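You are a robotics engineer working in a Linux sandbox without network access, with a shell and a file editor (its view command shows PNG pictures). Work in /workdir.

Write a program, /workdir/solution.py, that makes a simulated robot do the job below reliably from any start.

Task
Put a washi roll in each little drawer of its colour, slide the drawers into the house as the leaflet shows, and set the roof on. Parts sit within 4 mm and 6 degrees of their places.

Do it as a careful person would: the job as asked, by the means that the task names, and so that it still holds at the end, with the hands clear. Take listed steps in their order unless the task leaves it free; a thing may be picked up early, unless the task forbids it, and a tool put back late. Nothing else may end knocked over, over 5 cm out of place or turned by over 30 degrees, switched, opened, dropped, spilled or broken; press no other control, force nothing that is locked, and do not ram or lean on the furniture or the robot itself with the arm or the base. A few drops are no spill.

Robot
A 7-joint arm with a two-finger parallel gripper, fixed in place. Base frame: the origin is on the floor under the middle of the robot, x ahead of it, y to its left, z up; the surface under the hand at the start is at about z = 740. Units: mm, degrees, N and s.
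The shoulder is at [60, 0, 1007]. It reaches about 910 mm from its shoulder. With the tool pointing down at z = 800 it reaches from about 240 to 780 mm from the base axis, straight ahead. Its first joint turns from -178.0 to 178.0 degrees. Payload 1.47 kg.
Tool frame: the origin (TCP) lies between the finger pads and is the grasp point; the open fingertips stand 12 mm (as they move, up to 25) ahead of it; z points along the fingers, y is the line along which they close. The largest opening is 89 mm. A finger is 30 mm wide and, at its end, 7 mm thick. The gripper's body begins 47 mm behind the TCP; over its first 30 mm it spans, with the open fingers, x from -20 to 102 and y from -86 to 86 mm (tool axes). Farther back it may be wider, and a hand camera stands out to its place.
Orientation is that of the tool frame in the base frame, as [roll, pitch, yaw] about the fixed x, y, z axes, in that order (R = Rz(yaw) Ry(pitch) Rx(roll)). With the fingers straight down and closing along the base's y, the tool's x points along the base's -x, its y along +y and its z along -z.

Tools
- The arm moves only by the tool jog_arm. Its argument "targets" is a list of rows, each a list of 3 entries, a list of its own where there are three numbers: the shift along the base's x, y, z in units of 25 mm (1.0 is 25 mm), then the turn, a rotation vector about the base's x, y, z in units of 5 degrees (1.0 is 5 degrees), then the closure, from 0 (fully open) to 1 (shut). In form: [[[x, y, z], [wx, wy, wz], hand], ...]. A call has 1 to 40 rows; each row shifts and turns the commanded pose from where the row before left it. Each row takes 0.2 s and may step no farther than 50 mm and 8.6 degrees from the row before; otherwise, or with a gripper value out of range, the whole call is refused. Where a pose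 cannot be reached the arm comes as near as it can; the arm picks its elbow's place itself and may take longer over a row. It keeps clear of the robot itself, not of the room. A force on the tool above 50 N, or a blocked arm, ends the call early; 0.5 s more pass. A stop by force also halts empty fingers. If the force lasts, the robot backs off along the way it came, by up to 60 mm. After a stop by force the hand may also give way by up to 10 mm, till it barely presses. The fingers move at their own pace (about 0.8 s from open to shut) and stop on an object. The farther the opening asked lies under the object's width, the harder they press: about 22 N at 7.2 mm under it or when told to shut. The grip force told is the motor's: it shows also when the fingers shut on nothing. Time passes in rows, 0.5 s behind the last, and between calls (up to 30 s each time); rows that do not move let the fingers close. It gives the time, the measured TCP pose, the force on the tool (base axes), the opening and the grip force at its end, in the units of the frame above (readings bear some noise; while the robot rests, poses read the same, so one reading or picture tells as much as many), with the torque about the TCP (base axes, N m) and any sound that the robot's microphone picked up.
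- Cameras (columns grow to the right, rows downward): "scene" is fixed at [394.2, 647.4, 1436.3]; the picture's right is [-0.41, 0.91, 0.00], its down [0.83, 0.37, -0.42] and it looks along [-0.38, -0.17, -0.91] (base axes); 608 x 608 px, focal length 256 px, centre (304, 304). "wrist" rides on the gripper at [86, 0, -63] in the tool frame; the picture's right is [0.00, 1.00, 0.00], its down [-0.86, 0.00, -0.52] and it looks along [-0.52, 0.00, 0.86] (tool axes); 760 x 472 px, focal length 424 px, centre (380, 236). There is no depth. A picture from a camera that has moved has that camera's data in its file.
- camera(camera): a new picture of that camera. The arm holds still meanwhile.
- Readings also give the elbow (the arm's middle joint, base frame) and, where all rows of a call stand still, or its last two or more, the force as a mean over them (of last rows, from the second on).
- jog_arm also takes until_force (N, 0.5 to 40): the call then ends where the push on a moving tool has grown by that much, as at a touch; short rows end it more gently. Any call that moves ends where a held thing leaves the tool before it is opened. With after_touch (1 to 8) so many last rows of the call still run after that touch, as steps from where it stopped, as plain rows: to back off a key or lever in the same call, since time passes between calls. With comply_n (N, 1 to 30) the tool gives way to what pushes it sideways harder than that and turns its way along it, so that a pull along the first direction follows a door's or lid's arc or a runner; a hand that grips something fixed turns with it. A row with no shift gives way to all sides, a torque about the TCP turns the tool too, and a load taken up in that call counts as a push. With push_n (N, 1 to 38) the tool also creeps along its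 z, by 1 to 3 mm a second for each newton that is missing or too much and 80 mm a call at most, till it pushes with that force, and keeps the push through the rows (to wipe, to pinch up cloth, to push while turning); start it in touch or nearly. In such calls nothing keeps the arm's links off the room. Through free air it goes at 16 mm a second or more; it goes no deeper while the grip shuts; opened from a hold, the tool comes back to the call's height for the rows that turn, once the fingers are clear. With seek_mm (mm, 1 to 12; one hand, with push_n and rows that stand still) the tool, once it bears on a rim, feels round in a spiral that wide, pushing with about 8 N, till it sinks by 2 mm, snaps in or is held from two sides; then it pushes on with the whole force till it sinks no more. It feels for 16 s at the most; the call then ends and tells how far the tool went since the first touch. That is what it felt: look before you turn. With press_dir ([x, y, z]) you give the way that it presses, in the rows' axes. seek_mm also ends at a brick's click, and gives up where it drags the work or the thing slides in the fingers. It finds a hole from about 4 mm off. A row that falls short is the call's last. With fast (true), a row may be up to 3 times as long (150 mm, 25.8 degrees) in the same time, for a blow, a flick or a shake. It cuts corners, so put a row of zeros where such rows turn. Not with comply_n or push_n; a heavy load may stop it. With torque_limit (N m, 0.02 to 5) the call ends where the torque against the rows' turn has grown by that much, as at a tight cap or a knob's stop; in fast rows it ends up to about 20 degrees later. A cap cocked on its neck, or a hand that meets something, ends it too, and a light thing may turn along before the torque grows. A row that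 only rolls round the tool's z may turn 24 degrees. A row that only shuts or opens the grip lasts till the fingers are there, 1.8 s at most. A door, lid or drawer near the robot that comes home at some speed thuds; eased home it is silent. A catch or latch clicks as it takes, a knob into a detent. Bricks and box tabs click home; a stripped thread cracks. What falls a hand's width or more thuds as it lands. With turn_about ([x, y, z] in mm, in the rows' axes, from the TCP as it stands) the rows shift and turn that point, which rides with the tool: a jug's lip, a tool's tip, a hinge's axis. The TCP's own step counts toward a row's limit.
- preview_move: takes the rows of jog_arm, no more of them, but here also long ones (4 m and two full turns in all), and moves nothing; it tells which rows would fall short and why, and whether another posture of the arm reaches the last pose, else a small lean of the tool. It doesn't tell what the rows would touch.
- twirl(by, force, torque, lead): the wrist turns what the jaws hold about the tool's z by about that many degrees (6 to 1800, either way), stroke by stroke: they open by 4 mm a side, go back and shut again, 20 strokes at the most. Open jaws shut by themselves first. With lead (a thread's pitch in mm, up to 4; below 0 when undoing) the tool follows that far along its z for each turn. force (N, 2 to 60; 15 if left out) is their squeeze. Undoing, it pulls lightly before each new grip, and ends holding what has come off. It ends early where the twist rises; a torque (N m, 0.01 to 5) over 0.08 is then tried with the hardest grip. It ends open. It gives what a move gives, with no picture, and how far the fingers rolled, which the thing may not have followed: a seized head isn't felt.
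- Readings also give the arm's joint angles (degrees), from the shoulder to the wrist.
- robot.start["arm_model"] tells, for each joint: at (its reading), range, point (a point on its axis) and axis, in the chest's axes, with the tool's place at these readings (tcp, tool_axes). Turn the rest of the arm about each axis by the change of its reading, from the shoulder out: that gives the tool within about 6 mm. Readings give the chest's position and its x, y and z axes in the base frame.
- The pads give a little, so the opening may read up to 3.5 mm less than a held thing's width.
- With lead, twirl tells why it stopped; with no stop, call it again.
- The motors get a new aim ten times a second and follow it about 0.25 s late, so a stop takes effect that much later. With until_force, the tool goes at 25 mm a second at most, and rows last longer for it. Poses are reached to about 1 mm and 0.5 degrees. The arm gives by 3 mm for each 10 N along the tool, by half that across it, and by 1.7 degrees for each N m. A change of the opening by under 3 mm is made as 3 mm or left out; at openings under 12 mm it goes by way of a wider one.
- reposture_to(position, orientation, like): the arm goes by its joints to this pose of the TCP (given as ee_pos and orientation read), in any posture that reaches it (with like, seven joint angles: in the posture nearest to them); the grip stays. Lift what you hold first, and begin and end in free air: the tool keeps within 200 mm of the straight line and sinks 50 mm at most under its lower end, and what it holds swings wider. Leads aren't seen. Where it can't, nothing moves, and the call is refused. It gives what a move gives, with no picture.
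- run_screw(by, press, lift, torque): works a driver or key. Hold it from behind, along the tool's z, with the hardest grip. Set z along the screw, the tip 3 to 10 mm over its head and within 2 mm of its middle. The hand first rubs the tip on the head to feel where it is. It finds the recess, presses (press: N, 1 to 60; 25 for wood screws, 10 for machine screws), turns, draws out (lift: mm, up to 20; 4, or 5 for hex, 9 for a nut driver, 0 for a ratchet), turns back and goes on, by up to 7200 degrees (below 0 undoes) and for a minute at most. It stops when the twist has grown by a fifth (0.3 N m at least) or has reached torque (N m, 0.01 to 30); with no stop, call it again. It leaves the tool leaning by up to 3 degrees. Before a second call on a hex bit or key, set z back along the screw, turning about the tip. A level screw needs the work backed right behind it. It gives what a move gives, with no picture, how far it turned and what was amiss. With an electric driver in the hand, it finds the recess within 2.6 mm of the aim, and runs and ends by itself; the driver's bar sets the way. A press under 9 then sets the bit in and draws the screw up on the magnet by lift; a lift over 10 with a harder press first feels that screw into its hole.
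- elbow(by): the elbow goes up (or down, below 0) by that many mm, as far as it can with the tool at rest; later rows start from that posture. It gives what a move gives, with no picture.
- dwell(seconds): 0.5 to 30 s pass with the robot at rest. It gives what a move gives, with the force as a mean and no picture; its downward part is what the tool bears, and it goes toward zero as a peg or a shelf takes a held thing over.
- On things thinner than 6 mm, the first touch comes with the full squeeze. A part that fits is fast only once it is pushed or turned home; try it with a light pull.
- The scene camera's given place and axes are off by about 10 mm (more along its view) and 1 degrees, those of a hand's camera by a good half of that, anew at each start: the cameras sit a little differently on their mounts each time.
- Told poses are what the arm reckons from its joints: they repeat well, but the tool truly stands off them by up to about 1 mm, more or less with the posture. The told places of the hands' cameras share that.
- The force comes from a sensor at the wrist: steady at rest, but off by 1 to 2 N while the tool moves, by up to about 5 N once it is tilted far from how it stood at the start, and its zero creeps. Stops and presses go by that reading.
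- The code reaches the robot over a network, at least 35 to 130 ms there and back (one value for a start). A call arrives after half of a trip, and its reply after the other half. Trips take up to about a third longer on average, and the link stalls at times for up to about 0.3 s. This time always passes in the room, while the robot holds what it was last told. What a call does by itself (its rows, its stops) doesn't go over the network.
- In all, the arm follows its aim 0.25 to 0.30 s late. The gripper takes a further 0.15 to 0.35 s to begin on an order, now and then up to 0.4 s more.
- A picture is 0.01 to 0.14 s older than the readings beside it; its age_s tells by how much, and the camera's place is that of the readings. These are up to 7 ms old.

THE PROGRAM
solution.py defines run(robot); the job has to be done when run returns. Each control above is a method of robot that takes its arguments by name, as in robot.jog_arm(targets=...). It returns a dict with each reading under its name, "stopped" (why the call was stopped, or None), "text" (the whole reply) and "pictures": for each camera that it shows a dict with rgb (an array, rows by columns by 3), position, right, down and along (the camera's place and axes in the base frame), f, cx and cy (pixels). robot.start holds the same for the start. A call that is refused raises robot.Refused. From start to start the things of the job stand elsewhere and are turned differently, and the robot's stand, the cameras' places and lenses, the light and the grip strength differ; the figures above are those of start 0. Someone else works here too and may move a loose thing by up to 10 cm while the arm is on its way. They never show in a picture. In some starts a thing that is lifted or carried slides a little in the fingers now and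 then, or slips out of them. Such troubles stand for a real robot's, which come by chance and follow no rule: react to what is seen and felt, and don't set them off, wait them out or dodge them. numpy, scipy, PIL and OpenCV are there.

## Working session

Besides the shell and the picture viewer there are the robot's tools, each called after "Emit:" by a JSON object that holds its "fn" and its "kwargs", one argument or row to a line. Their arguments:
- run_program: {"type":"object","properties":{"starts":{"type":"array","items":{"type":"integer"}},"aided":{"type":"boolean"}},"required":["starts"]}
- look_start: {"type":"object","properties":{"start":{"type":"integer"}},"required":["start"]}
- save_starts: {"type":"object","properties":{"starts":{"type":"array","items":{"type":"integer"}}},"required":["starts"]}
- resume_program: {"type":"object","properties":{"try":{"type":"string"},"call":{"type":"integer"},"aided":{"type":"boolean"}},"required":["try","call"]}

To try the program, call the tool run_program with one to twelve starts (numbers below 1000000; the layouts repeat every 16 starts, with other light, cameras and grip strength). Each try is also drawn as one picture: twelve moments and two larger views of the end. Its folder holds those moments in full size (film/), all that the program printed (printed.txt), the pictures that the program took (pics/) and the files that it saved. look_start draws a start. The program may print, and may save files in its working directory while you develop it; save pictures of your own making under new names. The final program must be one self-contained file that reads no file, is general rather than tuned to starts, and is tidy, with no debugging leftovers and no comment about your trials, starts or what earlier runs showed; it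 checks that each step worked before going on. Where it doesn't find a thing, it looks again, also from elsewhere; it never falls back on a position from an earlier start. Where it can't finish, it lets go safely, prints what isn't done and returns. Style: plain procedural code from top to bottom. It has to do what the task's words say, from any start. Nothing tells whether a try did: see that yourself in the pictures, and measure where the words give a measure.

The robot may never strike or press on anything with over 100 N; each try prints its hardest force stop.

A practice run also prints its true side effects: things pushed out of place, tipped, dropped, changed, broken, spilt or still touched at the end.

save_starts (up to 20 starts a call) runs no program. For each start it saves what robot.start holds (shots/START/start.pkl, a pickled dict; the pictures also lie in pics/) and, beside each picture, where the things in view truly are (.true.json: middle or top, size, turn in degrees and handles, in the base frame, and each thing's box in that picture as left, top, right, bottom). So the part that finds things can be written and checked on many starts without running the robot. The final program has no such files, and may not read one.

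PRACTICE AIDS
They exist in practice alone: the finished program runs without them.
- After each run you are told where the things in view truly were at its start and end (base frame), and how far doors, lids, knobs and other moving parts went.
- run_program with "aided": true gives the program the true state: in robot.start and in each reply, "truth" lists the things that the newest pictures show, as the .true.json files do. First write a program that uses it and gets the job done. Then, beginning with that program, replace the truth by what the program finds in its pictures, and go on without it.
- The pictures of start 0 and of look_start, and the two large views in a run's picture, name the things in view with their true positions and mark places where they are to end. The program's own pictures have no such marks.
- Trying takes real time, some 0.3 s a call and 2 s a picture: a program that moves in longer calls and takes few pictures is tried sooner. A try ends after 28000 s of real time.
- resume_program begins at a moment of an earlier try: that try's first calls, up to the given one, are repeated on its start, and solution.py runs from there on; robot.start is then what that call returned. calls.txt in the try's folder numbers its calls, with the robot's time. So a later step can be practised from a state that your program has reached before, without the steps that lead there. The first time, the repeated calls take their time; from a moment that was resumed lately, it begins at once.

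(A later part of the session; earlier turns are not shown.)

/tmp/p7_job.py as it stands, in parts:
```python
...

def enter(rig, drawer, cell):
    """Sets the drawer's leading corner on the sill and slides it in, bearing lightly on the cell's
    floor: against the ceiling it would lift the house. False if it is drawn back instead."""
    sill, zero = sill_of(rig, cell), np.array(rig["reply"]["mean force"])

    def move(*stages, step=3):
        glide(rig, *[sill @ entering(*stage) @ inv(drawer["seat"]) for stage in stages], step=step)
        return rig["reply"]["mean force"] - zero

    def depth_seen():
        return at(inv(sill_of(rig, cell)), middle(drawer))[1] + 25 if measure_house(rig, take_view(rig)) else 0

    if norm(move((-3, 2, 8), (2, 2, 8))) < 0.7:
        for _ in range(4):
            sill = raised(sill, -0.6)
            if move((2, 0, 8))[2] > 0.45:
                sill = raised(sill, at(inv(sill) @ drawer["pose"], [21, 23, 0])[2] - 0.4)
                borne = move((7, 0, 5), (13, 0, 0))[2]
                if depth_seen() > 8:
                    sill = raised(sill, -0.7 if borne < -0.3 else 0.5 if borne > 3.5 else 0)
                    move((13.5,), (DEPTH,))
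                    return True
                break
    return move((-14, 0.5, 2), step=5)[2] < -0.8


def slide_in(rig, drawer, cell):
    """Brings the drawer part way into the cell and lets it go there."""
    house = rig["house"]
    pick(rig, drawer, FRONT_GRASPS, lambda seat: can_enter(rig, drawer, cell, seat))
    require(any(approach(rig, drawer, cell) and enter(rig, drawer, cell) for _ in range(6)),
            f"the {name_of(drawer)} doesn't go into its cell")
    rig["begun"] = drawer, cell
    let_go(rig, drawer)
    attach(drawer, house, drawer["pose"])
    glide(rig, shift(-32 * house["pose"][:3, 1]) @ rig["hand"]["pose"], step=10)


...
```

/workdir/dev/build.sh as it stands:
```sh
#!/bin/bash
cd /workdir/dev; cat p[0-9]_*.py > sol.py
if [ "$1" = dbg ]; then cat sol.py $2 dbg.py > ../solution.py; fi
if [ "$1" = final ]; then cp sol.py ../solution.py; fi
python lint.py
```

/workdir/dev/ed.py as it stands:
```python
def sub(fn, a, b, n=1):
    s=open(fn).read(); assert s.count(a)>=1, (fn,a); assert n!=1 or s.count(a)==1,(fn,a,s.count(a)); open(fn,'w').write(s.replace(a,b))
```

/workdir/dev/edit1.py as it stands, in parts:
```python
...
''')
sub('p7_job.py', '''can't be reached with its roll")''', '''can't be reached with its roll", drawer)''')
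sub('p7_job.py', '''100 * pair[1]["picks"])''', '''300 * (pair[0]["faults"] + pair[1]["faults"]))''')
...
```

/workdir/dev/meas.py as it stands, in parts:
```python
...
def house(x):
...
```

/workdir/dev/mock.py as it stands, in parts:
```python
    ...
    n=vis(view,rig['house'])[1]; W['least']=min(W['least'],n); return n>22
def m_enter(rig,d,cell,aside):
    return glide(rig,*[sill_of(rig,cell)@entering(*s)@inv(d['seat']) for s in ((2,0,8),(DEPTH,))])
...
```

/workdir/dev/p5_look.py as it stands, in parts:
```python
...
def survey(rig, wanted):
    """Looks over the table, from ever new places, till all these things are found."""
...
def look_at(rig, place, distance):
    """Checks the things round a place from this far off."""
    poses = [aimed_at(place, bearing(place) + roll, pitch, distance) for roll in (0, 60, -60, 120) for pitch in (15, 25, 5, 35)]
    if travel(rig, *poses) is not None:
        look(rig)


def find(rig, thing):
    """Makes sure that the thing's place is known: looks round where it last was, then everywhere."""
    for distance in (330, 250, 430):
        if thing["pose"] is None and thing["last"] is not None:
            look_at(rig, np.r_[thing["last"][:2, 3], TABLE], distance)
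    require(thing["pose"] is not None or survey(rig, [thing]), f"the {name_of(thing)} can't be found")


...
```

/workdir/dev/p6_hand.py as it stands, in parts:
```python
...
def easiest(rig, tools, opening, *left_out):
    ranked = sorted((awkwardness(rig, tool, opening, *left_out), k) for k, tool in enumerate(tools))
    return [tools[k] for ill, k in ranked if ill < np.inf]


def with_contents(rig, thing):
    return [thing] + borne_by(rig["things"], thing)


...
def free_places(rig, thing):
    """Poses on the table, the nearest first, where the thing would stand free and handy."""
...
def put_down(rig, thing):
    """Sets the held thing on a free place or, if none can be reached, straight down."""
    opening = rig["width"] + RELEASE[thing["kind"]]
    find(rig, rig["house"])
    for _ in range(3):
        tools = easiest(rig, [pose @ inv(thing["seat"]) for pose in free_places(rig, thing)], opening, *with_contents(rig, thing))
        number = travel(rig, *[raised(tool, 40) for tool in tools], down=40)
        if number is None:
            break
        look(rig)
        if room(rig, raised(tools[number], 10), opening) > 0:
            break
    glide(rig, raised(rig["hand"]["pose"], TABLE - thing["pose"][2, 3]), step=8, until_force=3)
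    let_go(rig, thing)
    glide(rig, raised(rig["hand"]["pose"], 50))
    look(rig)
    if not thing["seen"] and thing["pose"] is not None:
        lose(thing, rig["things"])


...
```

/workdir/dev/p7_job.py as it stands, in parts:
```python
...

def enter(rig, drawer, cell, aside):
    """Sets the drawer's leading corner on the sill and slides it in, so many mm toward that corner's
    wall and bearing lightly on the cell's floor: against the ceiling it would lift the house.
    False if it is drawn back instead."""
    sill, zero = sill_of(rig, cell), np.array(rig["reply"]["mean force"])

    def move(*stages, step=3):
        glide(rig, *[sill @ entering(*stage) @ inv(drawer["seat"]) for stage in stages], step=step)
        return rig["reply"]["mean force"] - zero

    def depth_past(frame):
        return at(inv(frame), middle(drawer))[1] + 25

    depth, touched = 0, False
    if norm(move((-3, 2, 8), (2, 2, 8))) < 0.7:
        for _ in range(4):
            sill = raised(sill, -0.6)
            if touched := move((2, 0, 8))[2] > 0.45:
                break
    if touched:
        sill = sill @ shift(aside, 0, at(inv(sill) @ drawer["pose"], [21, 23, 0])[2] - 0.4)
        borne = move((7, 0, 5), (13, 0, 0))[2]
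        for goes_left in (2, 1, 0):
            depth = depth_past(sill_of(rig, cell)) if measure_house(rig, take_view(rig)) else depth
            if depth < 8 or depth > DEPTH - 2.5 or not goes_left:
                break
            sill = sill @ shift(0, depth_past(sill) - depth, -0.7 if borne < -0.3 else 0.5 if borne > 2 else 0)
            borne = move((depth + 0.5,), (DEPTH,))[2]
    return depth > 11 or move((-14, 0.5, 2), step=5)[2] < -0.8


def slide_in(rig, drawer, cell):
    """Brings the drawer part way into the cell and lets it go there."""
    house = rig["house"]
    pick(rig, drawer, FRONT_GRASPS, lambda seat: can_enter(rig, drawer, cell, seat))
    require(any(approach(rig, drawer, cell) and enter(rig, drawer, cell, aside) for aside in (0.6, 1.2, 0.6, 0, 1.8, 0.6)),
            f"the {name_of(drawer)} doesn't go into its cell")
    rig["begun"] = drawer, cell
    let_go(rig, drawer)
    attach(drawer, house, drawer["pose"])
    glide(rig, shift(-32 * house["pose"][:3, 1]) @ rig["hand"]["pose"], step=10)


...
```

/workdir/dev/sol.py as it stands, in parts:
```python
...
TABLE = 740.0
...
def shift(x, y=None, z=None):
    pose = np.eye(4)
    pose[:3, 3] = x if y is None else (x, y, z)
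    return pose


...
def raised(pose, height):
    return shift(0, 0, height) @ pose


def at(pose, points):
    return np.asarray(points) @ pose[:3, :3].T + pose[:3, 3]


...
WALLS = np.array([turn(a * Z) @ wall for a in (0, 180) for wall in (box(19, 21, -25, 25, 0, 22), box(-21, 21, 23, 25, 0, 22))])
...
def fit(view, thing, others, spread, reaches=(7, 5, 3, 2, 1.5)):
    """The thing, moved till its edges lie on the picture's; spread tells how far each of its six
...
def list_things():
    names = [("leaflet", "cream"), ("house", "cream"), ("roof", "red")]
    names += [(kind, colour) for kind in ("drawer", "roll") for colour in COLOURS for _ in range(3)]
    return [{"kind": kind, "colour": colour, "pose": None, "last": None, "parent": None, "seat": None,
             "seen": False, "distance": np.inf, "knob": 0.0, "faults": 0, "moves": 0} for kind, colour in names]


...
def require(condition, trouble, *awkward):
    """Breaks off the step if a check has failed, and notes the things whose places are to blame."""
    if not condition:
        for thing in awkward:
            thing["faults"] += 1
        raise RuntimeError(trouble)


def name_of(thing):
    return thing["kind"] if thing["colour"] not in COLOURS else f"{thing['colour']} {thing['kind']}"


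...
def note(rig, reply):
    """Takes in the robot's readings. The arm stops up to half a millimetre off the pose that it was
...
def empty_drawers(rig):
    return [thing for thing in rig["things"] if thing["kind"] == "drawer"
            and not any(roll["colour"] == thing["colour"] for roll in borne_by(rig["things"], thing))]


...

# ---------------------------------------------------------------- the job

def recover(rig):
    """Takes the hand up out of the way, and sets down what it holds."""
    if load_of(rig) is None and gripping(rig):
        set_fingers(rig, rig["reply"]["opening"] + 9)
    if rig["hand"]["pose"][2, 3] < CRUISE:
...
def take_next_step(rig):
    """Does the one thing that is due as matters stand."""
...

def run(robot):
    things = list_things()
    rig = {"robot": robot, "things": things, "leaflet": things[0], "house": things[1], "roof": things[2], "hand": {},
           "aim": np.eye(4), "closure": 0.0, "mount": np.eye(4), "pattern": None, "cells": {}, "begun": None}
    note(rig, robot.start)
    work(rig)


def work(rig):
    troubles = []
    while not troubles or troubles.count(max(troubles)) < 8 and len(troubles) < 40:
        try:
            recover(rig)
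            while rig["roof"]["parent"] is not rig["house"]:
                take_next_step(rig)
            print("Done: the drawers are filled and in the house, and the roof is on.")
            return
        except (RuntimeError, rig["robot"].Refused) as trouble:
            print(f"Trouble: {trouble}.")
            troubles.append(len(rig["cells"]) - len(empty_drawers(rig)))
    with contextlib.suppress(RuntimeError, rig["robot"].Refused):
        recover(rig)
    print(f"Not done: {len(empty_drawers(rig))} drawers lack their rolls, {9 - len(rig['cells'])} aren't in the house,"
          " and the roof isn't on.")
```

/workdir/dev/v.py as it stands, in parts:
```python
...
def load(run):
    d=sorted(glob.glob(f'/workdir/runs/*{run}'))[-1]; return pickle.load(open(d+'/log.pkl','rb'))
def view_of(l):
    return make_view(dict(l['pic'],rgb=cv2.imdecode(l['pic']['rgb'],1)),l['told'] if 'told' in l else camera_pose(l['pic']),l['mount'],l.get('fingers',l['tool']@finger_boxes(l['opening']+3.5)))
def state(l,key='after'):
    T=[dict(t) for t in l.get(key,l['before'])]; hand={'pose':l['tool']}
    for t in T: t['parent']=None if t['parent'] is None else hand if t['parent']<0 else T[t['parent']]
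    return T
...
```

```bash
cd /workdir/dev; python v.py 037_start96 4,5,7,8,10,11 sc=0.7 nc=2 2>&1 | tail -3; sed -n 1,60p v.py
```

```text
    ids+=range(int(a.split('-')[0]),min(len(L),int(a.split('-')[1])+1)) if '-' in a else [int(a)]
                                                                                          ~~~^^^
ValueError: invalid literal for int() with base 10: '4,5,7,8,10,11'
"""v.py RUN [list | i j k ... | a-b] [sc=] [nc=] [crop=x0,y0,x1,y1]"""
from data import *; import sys
from sol import *
np.set_printoptions(linewidth=200,suppress=True,precision=1)
def load(run):
    d=sorted(glob.glob(f'/workdir/runs/*{run}'))[-1]; return pickle.load(open(d+'/log.pkl','rb'))
def view_of(l):
    return make_view(dict(l['pic'],rgb=cv2.imdecode(l['pic']['rgb'],1)),l['told'] if 'told' in l else camera_pose(l['pic']),l['mount'],l.get('fingers',l['tool']@finger_boxes(l['opening']+3.5)))
def state(l,key='after'):
    T=[dict(t) for t in l.get(key,l['before'])]; hand={'pose':l['tool']}
    for t in T: t['parent']=None if t['parent'] is None else hand if t['parent']<0 else T[t['parent']]
    return T
def overlay(l,sc=1,marks=True):
    v=view_of(l); im=cv2.resize(cv2.imdecode(l['pic']['rgb'],1),None,fx=sc,fy=sc,interpolation=cv2.INTER_CUBIC if sc>=1 else cv2.INTER_AREA); T=state(l)
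    for t in T:
        if t['pose'] is None or not marks: continue
        o=boxes_but(T,t,*borne_by(T,t))
        if t['kind']=='roll' and t['parent'] is not None and t['parent'].get('kind')=='drawer': t=dict(t,kind='core'); o=t['parent']['pose']@WALLS
        P,n,off,f=match_edges(v,t,o,2)
        for uv,oo,ff in zip(pixels(v,P),off,f):
            cv2.circle(im,tuple(np.round(((uv+.5)*sc-.5)*8).astype(int)),7,(0,255,0) if ff and abs(oo)<0.8 else (255,0,255),-1,cv2.LINE_AA,3)
    return im
if __name__=='__main__':
    L=load(sys.argv[1]); opt=dict(a.split('=') for a in sys.argv[2:] if '=' in a); ids=[]
    for a in sys.argv[2:]:
        if '=' in a or a=='list': continue
        ids+=range(int(a.split('-')[0]),min(len(L),int(a.split('-')[1])+1)) if '-' in a else [int(a)]
    if 'list' in sys.argv:
        for i in ids or range(len(L)):
            l=L[i]; print(i,l['clock'],'<'.join(l['where']),arm_coordinates(l['tool']).round().astype(int),'o',l['opening'],'f',l['force'])
    else:
        sc=float(opt.get('sc',0.6)); ims=[]
        for i in ids:
            im=overlay(L[i],sc,opt.get('marks','1')=='1')
            if 'crop' in opt: x0,y0,x1,y1=(int(int(c)*sc) for c in opt['crop'].split(',')); im=im[y0:y1,x0:x1].copy()
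            cv2.putText(im,str(i)+' '+([w for w in L[i]['where'][1:] if w[:2]!='g:']+['-'])[0].split(':')[0],(4,16),0,0.55,(255,0,0),2); ims.append(im)
        save('t.png',ims,min(len(ims),int(opt.get('nc',3))))
```

View /workdir/dev/t.png

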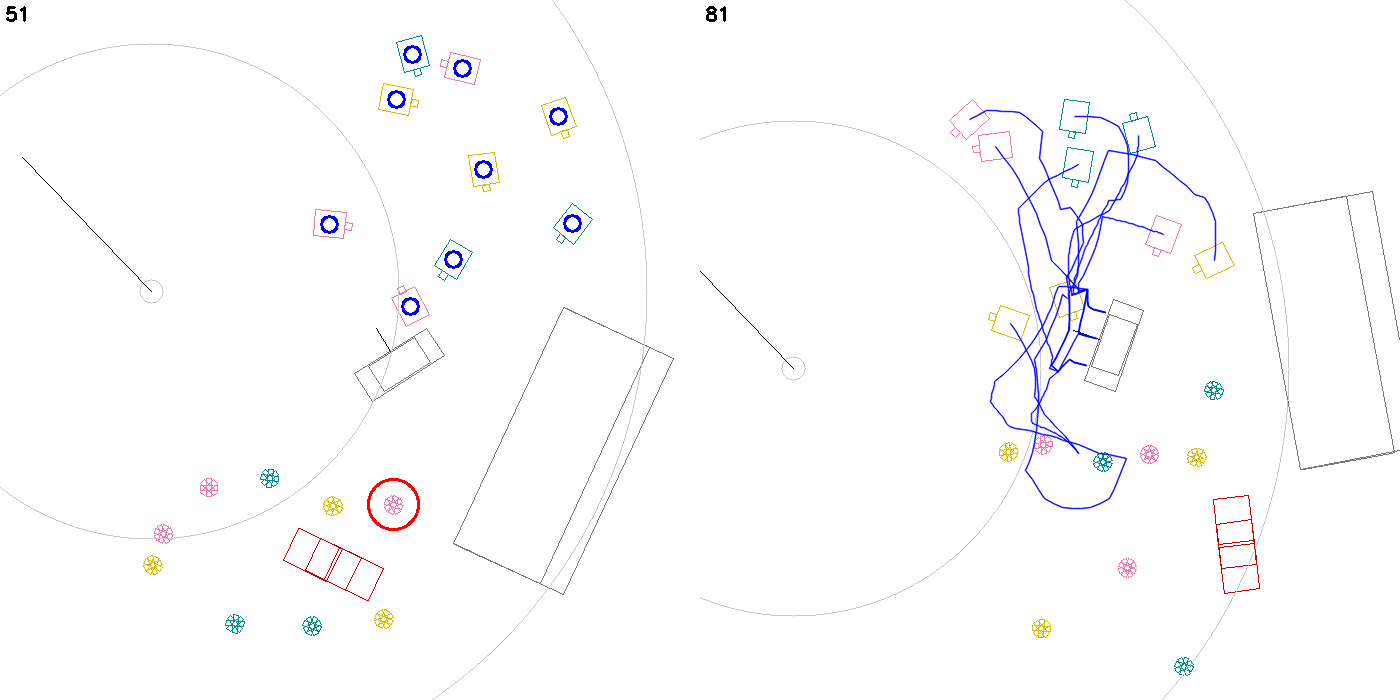

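```bash
cd /workdir/dev; python v.py 037_start96 4 5 8 11 sc=1.0 nc=2 marks=0 2>&1 | tail -3
```

```text
(no output)
```

View /workdir/dev/t.png

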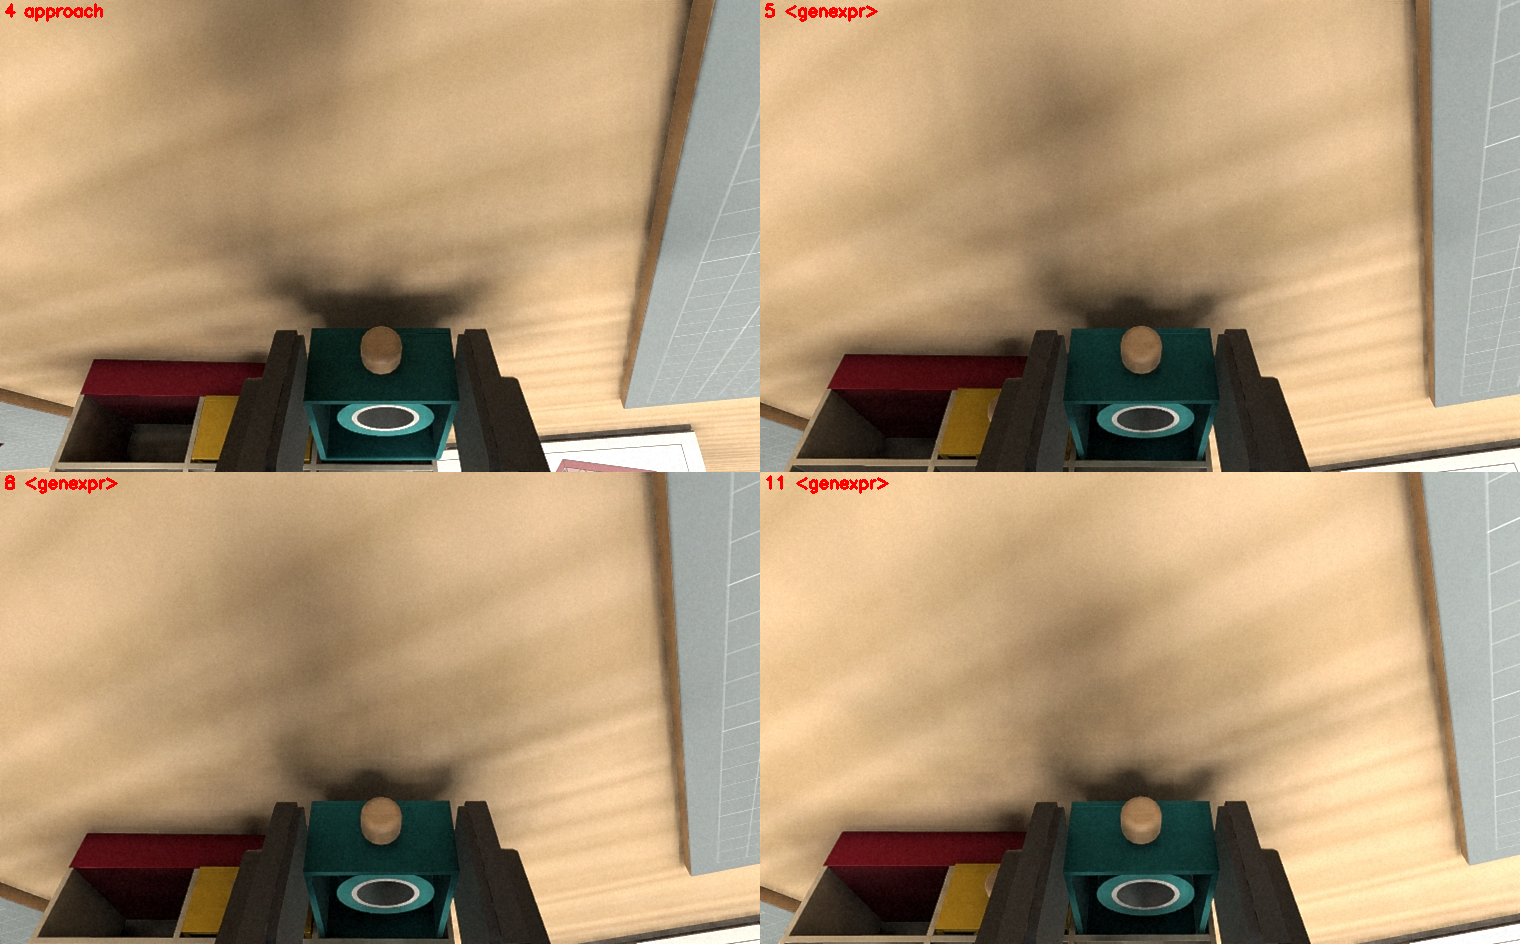

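```bash
cd /workdir/dev; python - <<'E'
from ed import sub
sub('p7_job.py','''def enter(rig, drawer, cell, aside):
    """Sets the drawer's leading corner on the sill and slides it in, so many mm toward that corner's
    wall and bearing lightly on the cell's floor: against the ceiling it would lift the house.
    False if it is drawn back instead."""
''','''def enter(rig, drawer, cell):
    """Sets the drawer's leading corner on the sill and slides it in, bearing lightly on the cell's
    floor: against the ceiling it would lift the house. False if it is drawn back instead."""
''')
sub('p7_job.py','''        sill = sill @ shift(aside, 0, at(inv(sill) @ drawer["pose"], [21, 23, 0])[2] - 0.4)
''','''        sill = raised(sill, at(inv(sill) @ drawer["pose"], [21, 23, 0])[2] - 0.4)
''')
sub('p7_job.py','''enter(rig, drawer, cell, aside) for aside in (0.6, 1.2, 0.6, 0, 1.8, 0.6)),''','''enter(rig, drawer, cell) for _ in range(6)),''')
sub('p7_job.py','if depth < 8 or depth','if depth < 5 or depth')
sub('mock.py','def m_enter(rig,d,cell,aside):','def m_enter(rig,d,cell):')
E
./build.sh dbg x_res.py; python v.py 037_start96 24-26 32-35 sc=0.5 nc=4
```

```text
(no output)
```

View /workdir/dev/t.png

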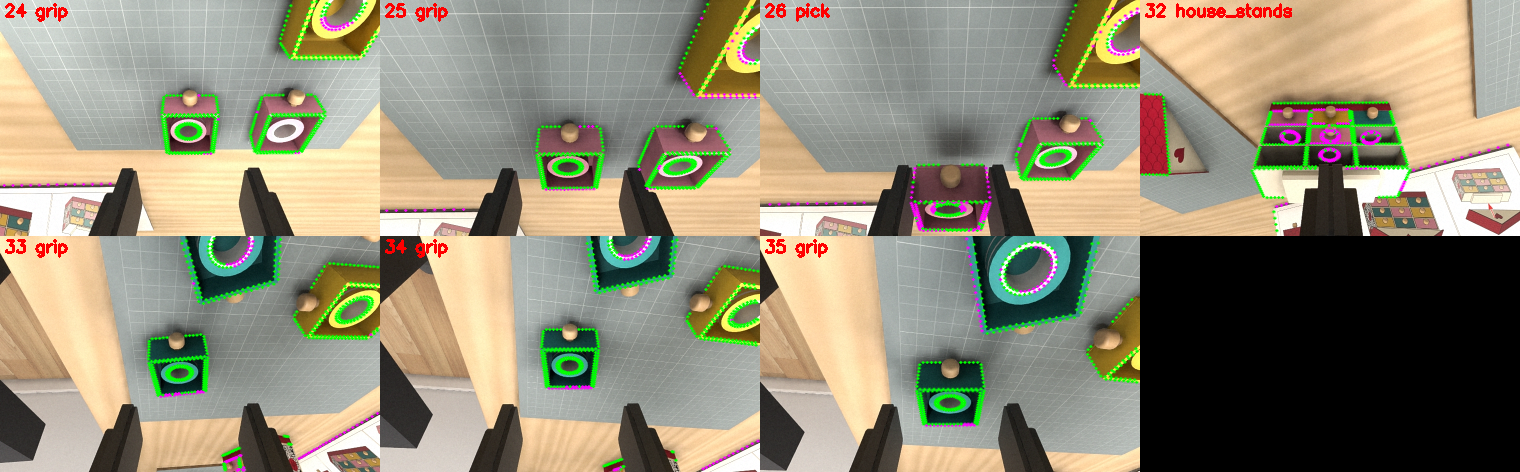

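Emit:
{"fn": "resume_program", "kwargs": {
  "try": "031_start96",
  "call": 290
}}

```text
start 96: the program ran to its end; ended at 1071 s after 336 calls; force stops 0; side effects: none; picture: runs/038_start96/film.png
truly, at the start (base frame, mm): drawer house middle [172.0, 600.0, 789.0], turned -29.0 degrees; teal matchbox tray middle [-209.0, 467.0, 757.0], turned 111.0 degrees; teal washi roll middle [477.0, 493.0, 753.0], turned 105.0 degrees; yellow matchbox tray middle [-4.0, 496.0, 757.0], turned 176.0 degrees; yellow washi roll middle [432.0, 406.0, 751.0], turned 91.0 degrees; pink matchbox tray middle [-96.0, 646.0, 757.0], turned -1.0 degrees; pink washi roll middle [530.0, 625.0, 753.0], turned -95.0 degrees; yellow matchbox tray middle [-248.0, 543.0, 757.0], turned 79.0 degrees; yellow washi roll middle [368.0, 595.0, 753.0], turned 124.0 degrees; pink matchbox tray middle [-176.0, 647.0, 757.0], turned -1.0 degrees; pink washi roll middle [563.0, 441.0, 753.0], turned -111.0 degrees; teal matchbox tray middle [-118.0, 448.0, 757.0], turned -83.0 degrees; teal washi roll middle [539.0, 492.0, 753.0], turned -170.0 degrees; pink matchbox tray middle [-98.0, 551.0, 757.0], turned -1.0 degrees; pink washi roll middle [495.0, 403.0, 751.0], turned -106.0 degrees; teal matchbox tray middle [-16.0, 403.0, 757.0], turned 107.0 degrees
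truly, at the end (base frame, mm): drawer house middle [178.0, 619.0, 789.0], turned -22.0 degrees; teal matchbox tray middle [176.0, 612.0, 815.0], turned -22.0 degrees; yellow matchbox tray middle [176.0, 611.0, 765.0], turned -22.0 degrees; pink matchbox tray middle [176.0, 612.0, 790.0], turned -22.0 degrees; yellow matchbox tray middle [217.0, 595.0, 815.0], turned -22.0 degrees; yellow washi roll middle [178.0, 615.0, 763.0], turned -37.0 degrees; pink matchbox tray middle [135.0, 629.0, 815.0], turned -21.0 degrees; teal matchbox tray middle [217.0, 595.0, 790.0], turned -22.0 degrees; pink matchbox tray middle [217.0, 595.0, 765.0], turned -22.0 degrees; teal matchbox tray middle [134.0, 628.0, 765.0], turned -22.0 degrees; yellow matchbox tray middle [134.0, 629.0, 790.0], turned -21.0 degrees; card roof middle [179.0, 619.0, 856.0], turned 158.0 degrees; drawer house parts board middle [-118.0, 551.0, 743.0], turned -1.0 degrees; drawer house parts board middle [438.0, 565.0, 743.0], turned -2.0 degrees; drawer house leaflet middle [192.0, 878.0, 873.0], turned 0.0 degrees
Done: the drawers are filled and in the house, and the roof is on.
pictures 82 real 509
```

```bash
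cd /workdir/dev; cat > q4.py <<'E'
from v import *
import re
out=[]
for run in sys.argv[1:]:
    L=load(run); row=[]
    for i,l in enumerate(L):
        if l['where'][0].startswith('check_hold') and any(w.startswith('approach') for w in l['where'][1:2]):
            T=state(l); v=view_of(l); d=[t for t in T if t['kind']=='drawer' and t['parent'] is not None and 'kind' not in t['parent']][0]
            walls=d['pose']@WALLS
            c=max((fit(v,dict(d,kind='core',pose=d['pose']@shift(x,y,2)),walls,(3,3,0.3,1,1,0.01)) for x in (0,-3,3) for y in (0,-3.5,3.5,-7,7)),key=lambda t:t['support'])
            s=(inv(d['pose'])@c['pose'])[:3,3]; row.append(f"{s[0]:.1f},{s[1]:.1f}({c['support']:.1f})"); out.append(np.r_[s,c['support']])
    print(run[-3:],' '.join(row))
out=np.array(out); out=out[out[:,3]>0.6]; print(len(out),out.mean(0),out.std(0),np.sort(norm(out[:,:2],axis=1))[-8:])
E
python q4.py 031_start{96,97,98,99,100,101,102,103,104,105,106,107}
```

```text
t96 0.6,-0.2(1.0) -1.2,0.0(1.0) -1.2,-0.1(1.0) -1.2,-0.3(1.0) 0.5,0.1(1.0) 1.3,0.3(1.0) -0.2,-0.2(1.0) 0.8,-0.7(1.0) 0.1,0.7(1.0) 0.1,0.5(1.0) 0.1,0.2(1.0) 0.1,-2.0(1.0) 0.1,-0.4(1.0)
t97 0.2,-0.3(1.0) -0.2,-0.4(1.0) 0.0,-0.6(1.0) 0.3,1.5(1.0) -0.6,-0.5(1.0) 0.2,-0.5(1.0) 0.2,1.3(1.0) 1.2,-0.9(1.0) 1.0,-1.4(1.0)
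t98 -1.2,-0.2(1.0) 0.6,-0.4(1.0) -1.0,1.1(1.0) -0.2,-1.4(1.0) -1.8,1.1(1.0) -0.4,-1.0(1.0) 1.4,0.6(1.0) 0.7,-0.6(1.0) -1.4,0.2(1.0)
t99 -1.1,-0.7(1.0) 0.6,0.6(1.0) -0.4,-0.6(1.0) 0.6,-0.5(1.0) -1.0,0.2(1.0) 0.9,-0.9(1.0) -0.9,-0.0(1.0) 0.1,0.1(1.0) 0.6,0.1(1.0)
100 0.2,0.2(1.0) 0.4,-0.3(1.0) -0.4,0.0(1.0) 0.5,0.3(1.0) -1.0,0.4(1.0) -0.9,-1.1(1.0) -0.5,-0.2(1.0) -0.4,-0.9(1.0) -0.2,-0.7(1.0)
101 -0.2,-0.1(1.0) -0.1,-0.2(1.0) -1.0,-0.5(1.0) 0.4,-0.5(1.0) -0.4,-0.9(1.0) -0.8,-0.4(1.0) -0.1,-0.3(1.0) 0.1,0.4(1.0) -0.2,0.1(1.0)
102 -0.2,0.0(1.0) -0.4,-0.9(1.0) -0.7,0.6(1.0) 0.4,-1.0(1.0) 0.4,-0.5(1.0) -0.4,0.7(1.0) -0.8,-0.1(1.0) -0.8,0.6(1.0) -0.1,0.4(1.0)
103 -0.5,0.4(1.0) -0.5,1.3(1.0) 0.8,0.6(1.0) 0.8,0.6(1.0) 0.5,0.4(1.0) 0.7,-0.2(1.0) 1.8,1.2(1.0) 0.5,-1.0(1.0) 0.8,-0.2(1.0) -1.4,-0.8(1.0)
104 0.3,-0.0(1.0) -0.9,0.5(1.0) -1.2,-2.1(1.0) 1.0,-0.4(1.0) 1.0,-0.0(1.0) -0.4,-0.6(1.0) 1.0,-0.3(1.0) 0.7,0.6(1.0) -0.6,-0.9(1.0)
105 0.4,-0.1(1.0) 3.0,-0.6(1.0) 1.0,0.4(1.0) 1.0,1.0(1.0) -0.2,-0.8(1.0) 0.3,-0.4(1.0) 0.6,0.2(1.0) 0.1,0.6(1.0) 1.2,-0.0(1.0)
106 0.1,-0.1(1.0) 0.1,1.1(1.0) 0.1,0.5(1.0) -0.1,-0.4(1.0) -0.3,0.7(1.0) -0.7,-1.1(1.0) 0.5,-1.1(1.0) -0.1,0.4(1.0) 1.2,0.0(1.0)
107 0.0,-0.7(1.0) -1.2,-0.2(1.0) -0.6,0.4(1.0) 0.5,0.2(1.0) -0.3,-0.2(1.0) 0.8,0.3(1.0) 0.5,0.7(1.0) 0.1,-0.3(1.0) -0.1,0.3(1.0)
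113 [ 0.  -0.1  2.1  1. ] [0.8 0.7 0.1 0. ] [1.5 1.6 1.7 2.  2.1 2.2 2.4 3.1]
```

```bash
cd /workdir/dev; python - <<'E'
s=open('p7_job.py').read()
i=s.index('def run(robot):')
s=s[:i]+'''def work(rig):
    """Takes step after step till the roof is on, or till many in a row have brought no progress."""
    best, idle, upset = -np.inf, 0, False
    while rig["roof"]["parent"] is not rig["house"] and idle < PATIENCE:
        try:
            if upset:
                recover(rig)
            take_next_step(rig)
            upset = False
        except Exception as trouble:
            print(f"Trouble: {trouble}.")
            upset = True
        progress = len(rig["cells"]) - len(empty_drawers(rig))
        idle = 0 if progress > best else idle + 1
        best = max(best, progress)


def run(robot):
    things = list_things()
    rig = {"robot": robot, "things": things, "leaflet": things[0], "house": things[1], "roof": things[2], "hand": {},
           "aim": np.eye(4), "closure": 0.0, "mount": np.eye(4), "pattern": None, "cells": {}, "begun": None}
    note(rig, robot.start)
    work(rig)
    if rig["roof"]["parent"] is rig["house"]:
        print("Done: the drawers are filled and in the house, and the roof is on.")
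        return
    for _ in range(3):
        with contextlib.suppress(Exception):
            recover(rig)
    print(f"Not done: {len(empty_drawers(rig))} drawers lack their rolls, {9 - len(rig['cells'])} aren't in the house,"
          " and the roof isn't on.")
'''
s=s.replace('''# ---------------------------------------------------------------- the job

''','''# ---------------------------------------------------------------- the job

PATIENCE = 20


''')
open('p7_job.py','w').write(s)
E
./build.sh; cat lint.py; awk 'length>120' sol.py | wc -l; awk 'length>120 {print FILENAME": "FNR": "length}' p[0-9]_*.py | tr '\n' ';'; which black flake8 pyflakes pylint; python -c "import black" 
```

```text
import dis, builtins, types, sol, re
src=open('sol.py').read(); used=set()
def walk(c):
    for i in dis.get_instructions(c):
        if i.opname in('LOAD_GLOBAL','LOAD_NAME'):
            used.add(i.argval)
            if not hasattr(sol,i.argval) and not hasattr(builtins,i.argval): print('UNDEFINED',i.argval,c.co_name)
    for k in c.co_consts:
        if isinstance(k,types.CodeType): walk(k)
walk(compile(src,'sol','exec'))
for n in vars(sol):
    if n not in used and n[0]!='_' and n!='run': print('unused',n)
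20
p1_geo.py: 165: 122;p1_geo.py: 196: 127;p1_geo.py: 197: 124;p2_fit.py: 5: 124;p3_find.py: 133: 124;p3_find.py: 158: 122;p4_move.py: 196: 123;p4_move.py: 230: 126;p4_move.py: 246: 135;p5_look.py: 64: 123;p5_look.py: 87: 128;p6_hand.py: 115: 135;p6_hand.py: 118: 128;p6_hand.py: 147: 129;p6_hand.py: 155: 130;p6_hand.py: 172: 130;p7_job.py: 6: 122;p7_job.py: 97: 129;p7_job.py: 100: 124;p7_job.py: 243: 121;which: no black in (/usr/local/sbin:/usr/local/bin:/usr/sbin:/usr/bin:/sbin:/bin)
which: no flake8 in (/usr/local/sbin:/usr/local/bin:/usr/sbin:/usr/bin:/sbin:/bin)
which: no pyflakes in (/usr/local/sbin:/usr/local/bin:/usr/sbin:/usr/bin:/sbin:/bin)
which: no pylint in (/usr/local/sbin:/usr/local/bin:/usr/sbin:/usr/bin:/sbin:/bin)
Traceback (most recent call last):
  File "<string>", line 1, in <module>
    import black
ModuleNotFoundError: No module named 'black'
```

```bash
cd /workdir/dev; python - <<'E'
from ed import sub
sub('p5_look.py','''def find(rig, thing):
    """Makes sure that the thing's place is known: looks round where it last was, then everywhere."""
    for distance in (330, 250, 430):
        if thing["pose"] is None and thing["last"] is not None:
            look_at(rig, np.r_[thing["last"][:2, 3], TABLE], distance)
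    require(thing["pose"] is not None or survey(rig, [thing]), f"the {name_of(thing)} can't be found")
''','''def look_for(rig, thing):
    """Whether the thing's place is known, if need be after looking round where it last was and then everywhere."""
    for distance in (330, 250, 430):
        if thing["pose"] is None and thing["last"] is not None:
            look_at(rig, np.r_[thing["last"][:2, 3], TABLE], distance)
    return thing["pose"] is not None or survey(rig, [thing])


def find(rig, thing):
    require(look_for(rig, thing), f"the {name_of(thing)} can't be found")
''')
sub('p6_hand.py','''    find(rig, rig["house"])
    for _ in range(3):
        tools = easiest(rig, [pose @ inv(thing["seat"]) for pose in free_places(rig, thing)], opening, *with_contents(rig, thing))
''','''    for _ in range(3):
        poses = free_places(rig, thing) if look_for(rig, rig["house"]) else []
        tools = easiest(rig, [pose @ inv(thing["seat"]) for pose in poses], opening, *with_contents(rig, thing))
''')
E
./build.sh; mkdir -p old5; cp p[0-9]_*.py old5/; (timeout 560 python mock.py 0 70 2 > m0.txt &  timeout 560 python mock.py 1 70 2 > m1.txt; wait); cat m0.txt m1.txt | wc -l; grep -h "FAIL\|CRASH\|rror\|None" m0.txt m1.txt; cat m0.txt m1.txt | grep -o "[{ ][\"'][a-z][^\"]*\.[\"']: [0-9]*" | sed 's/teal\|pink\|yellow//; s/^.//' | sort | uniq -c
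```

```text
70
      1 "the  drawer can't be reached with its roll.": 1
      6 "the  drawer can't be reached with its roll.": 2
     18 "the  drawer can't be taken as it lies.": 2
      3 "the  drawer can't be taken as it lies.": 4
      1 "the  roll doesn't show in its drawer.": 1
```

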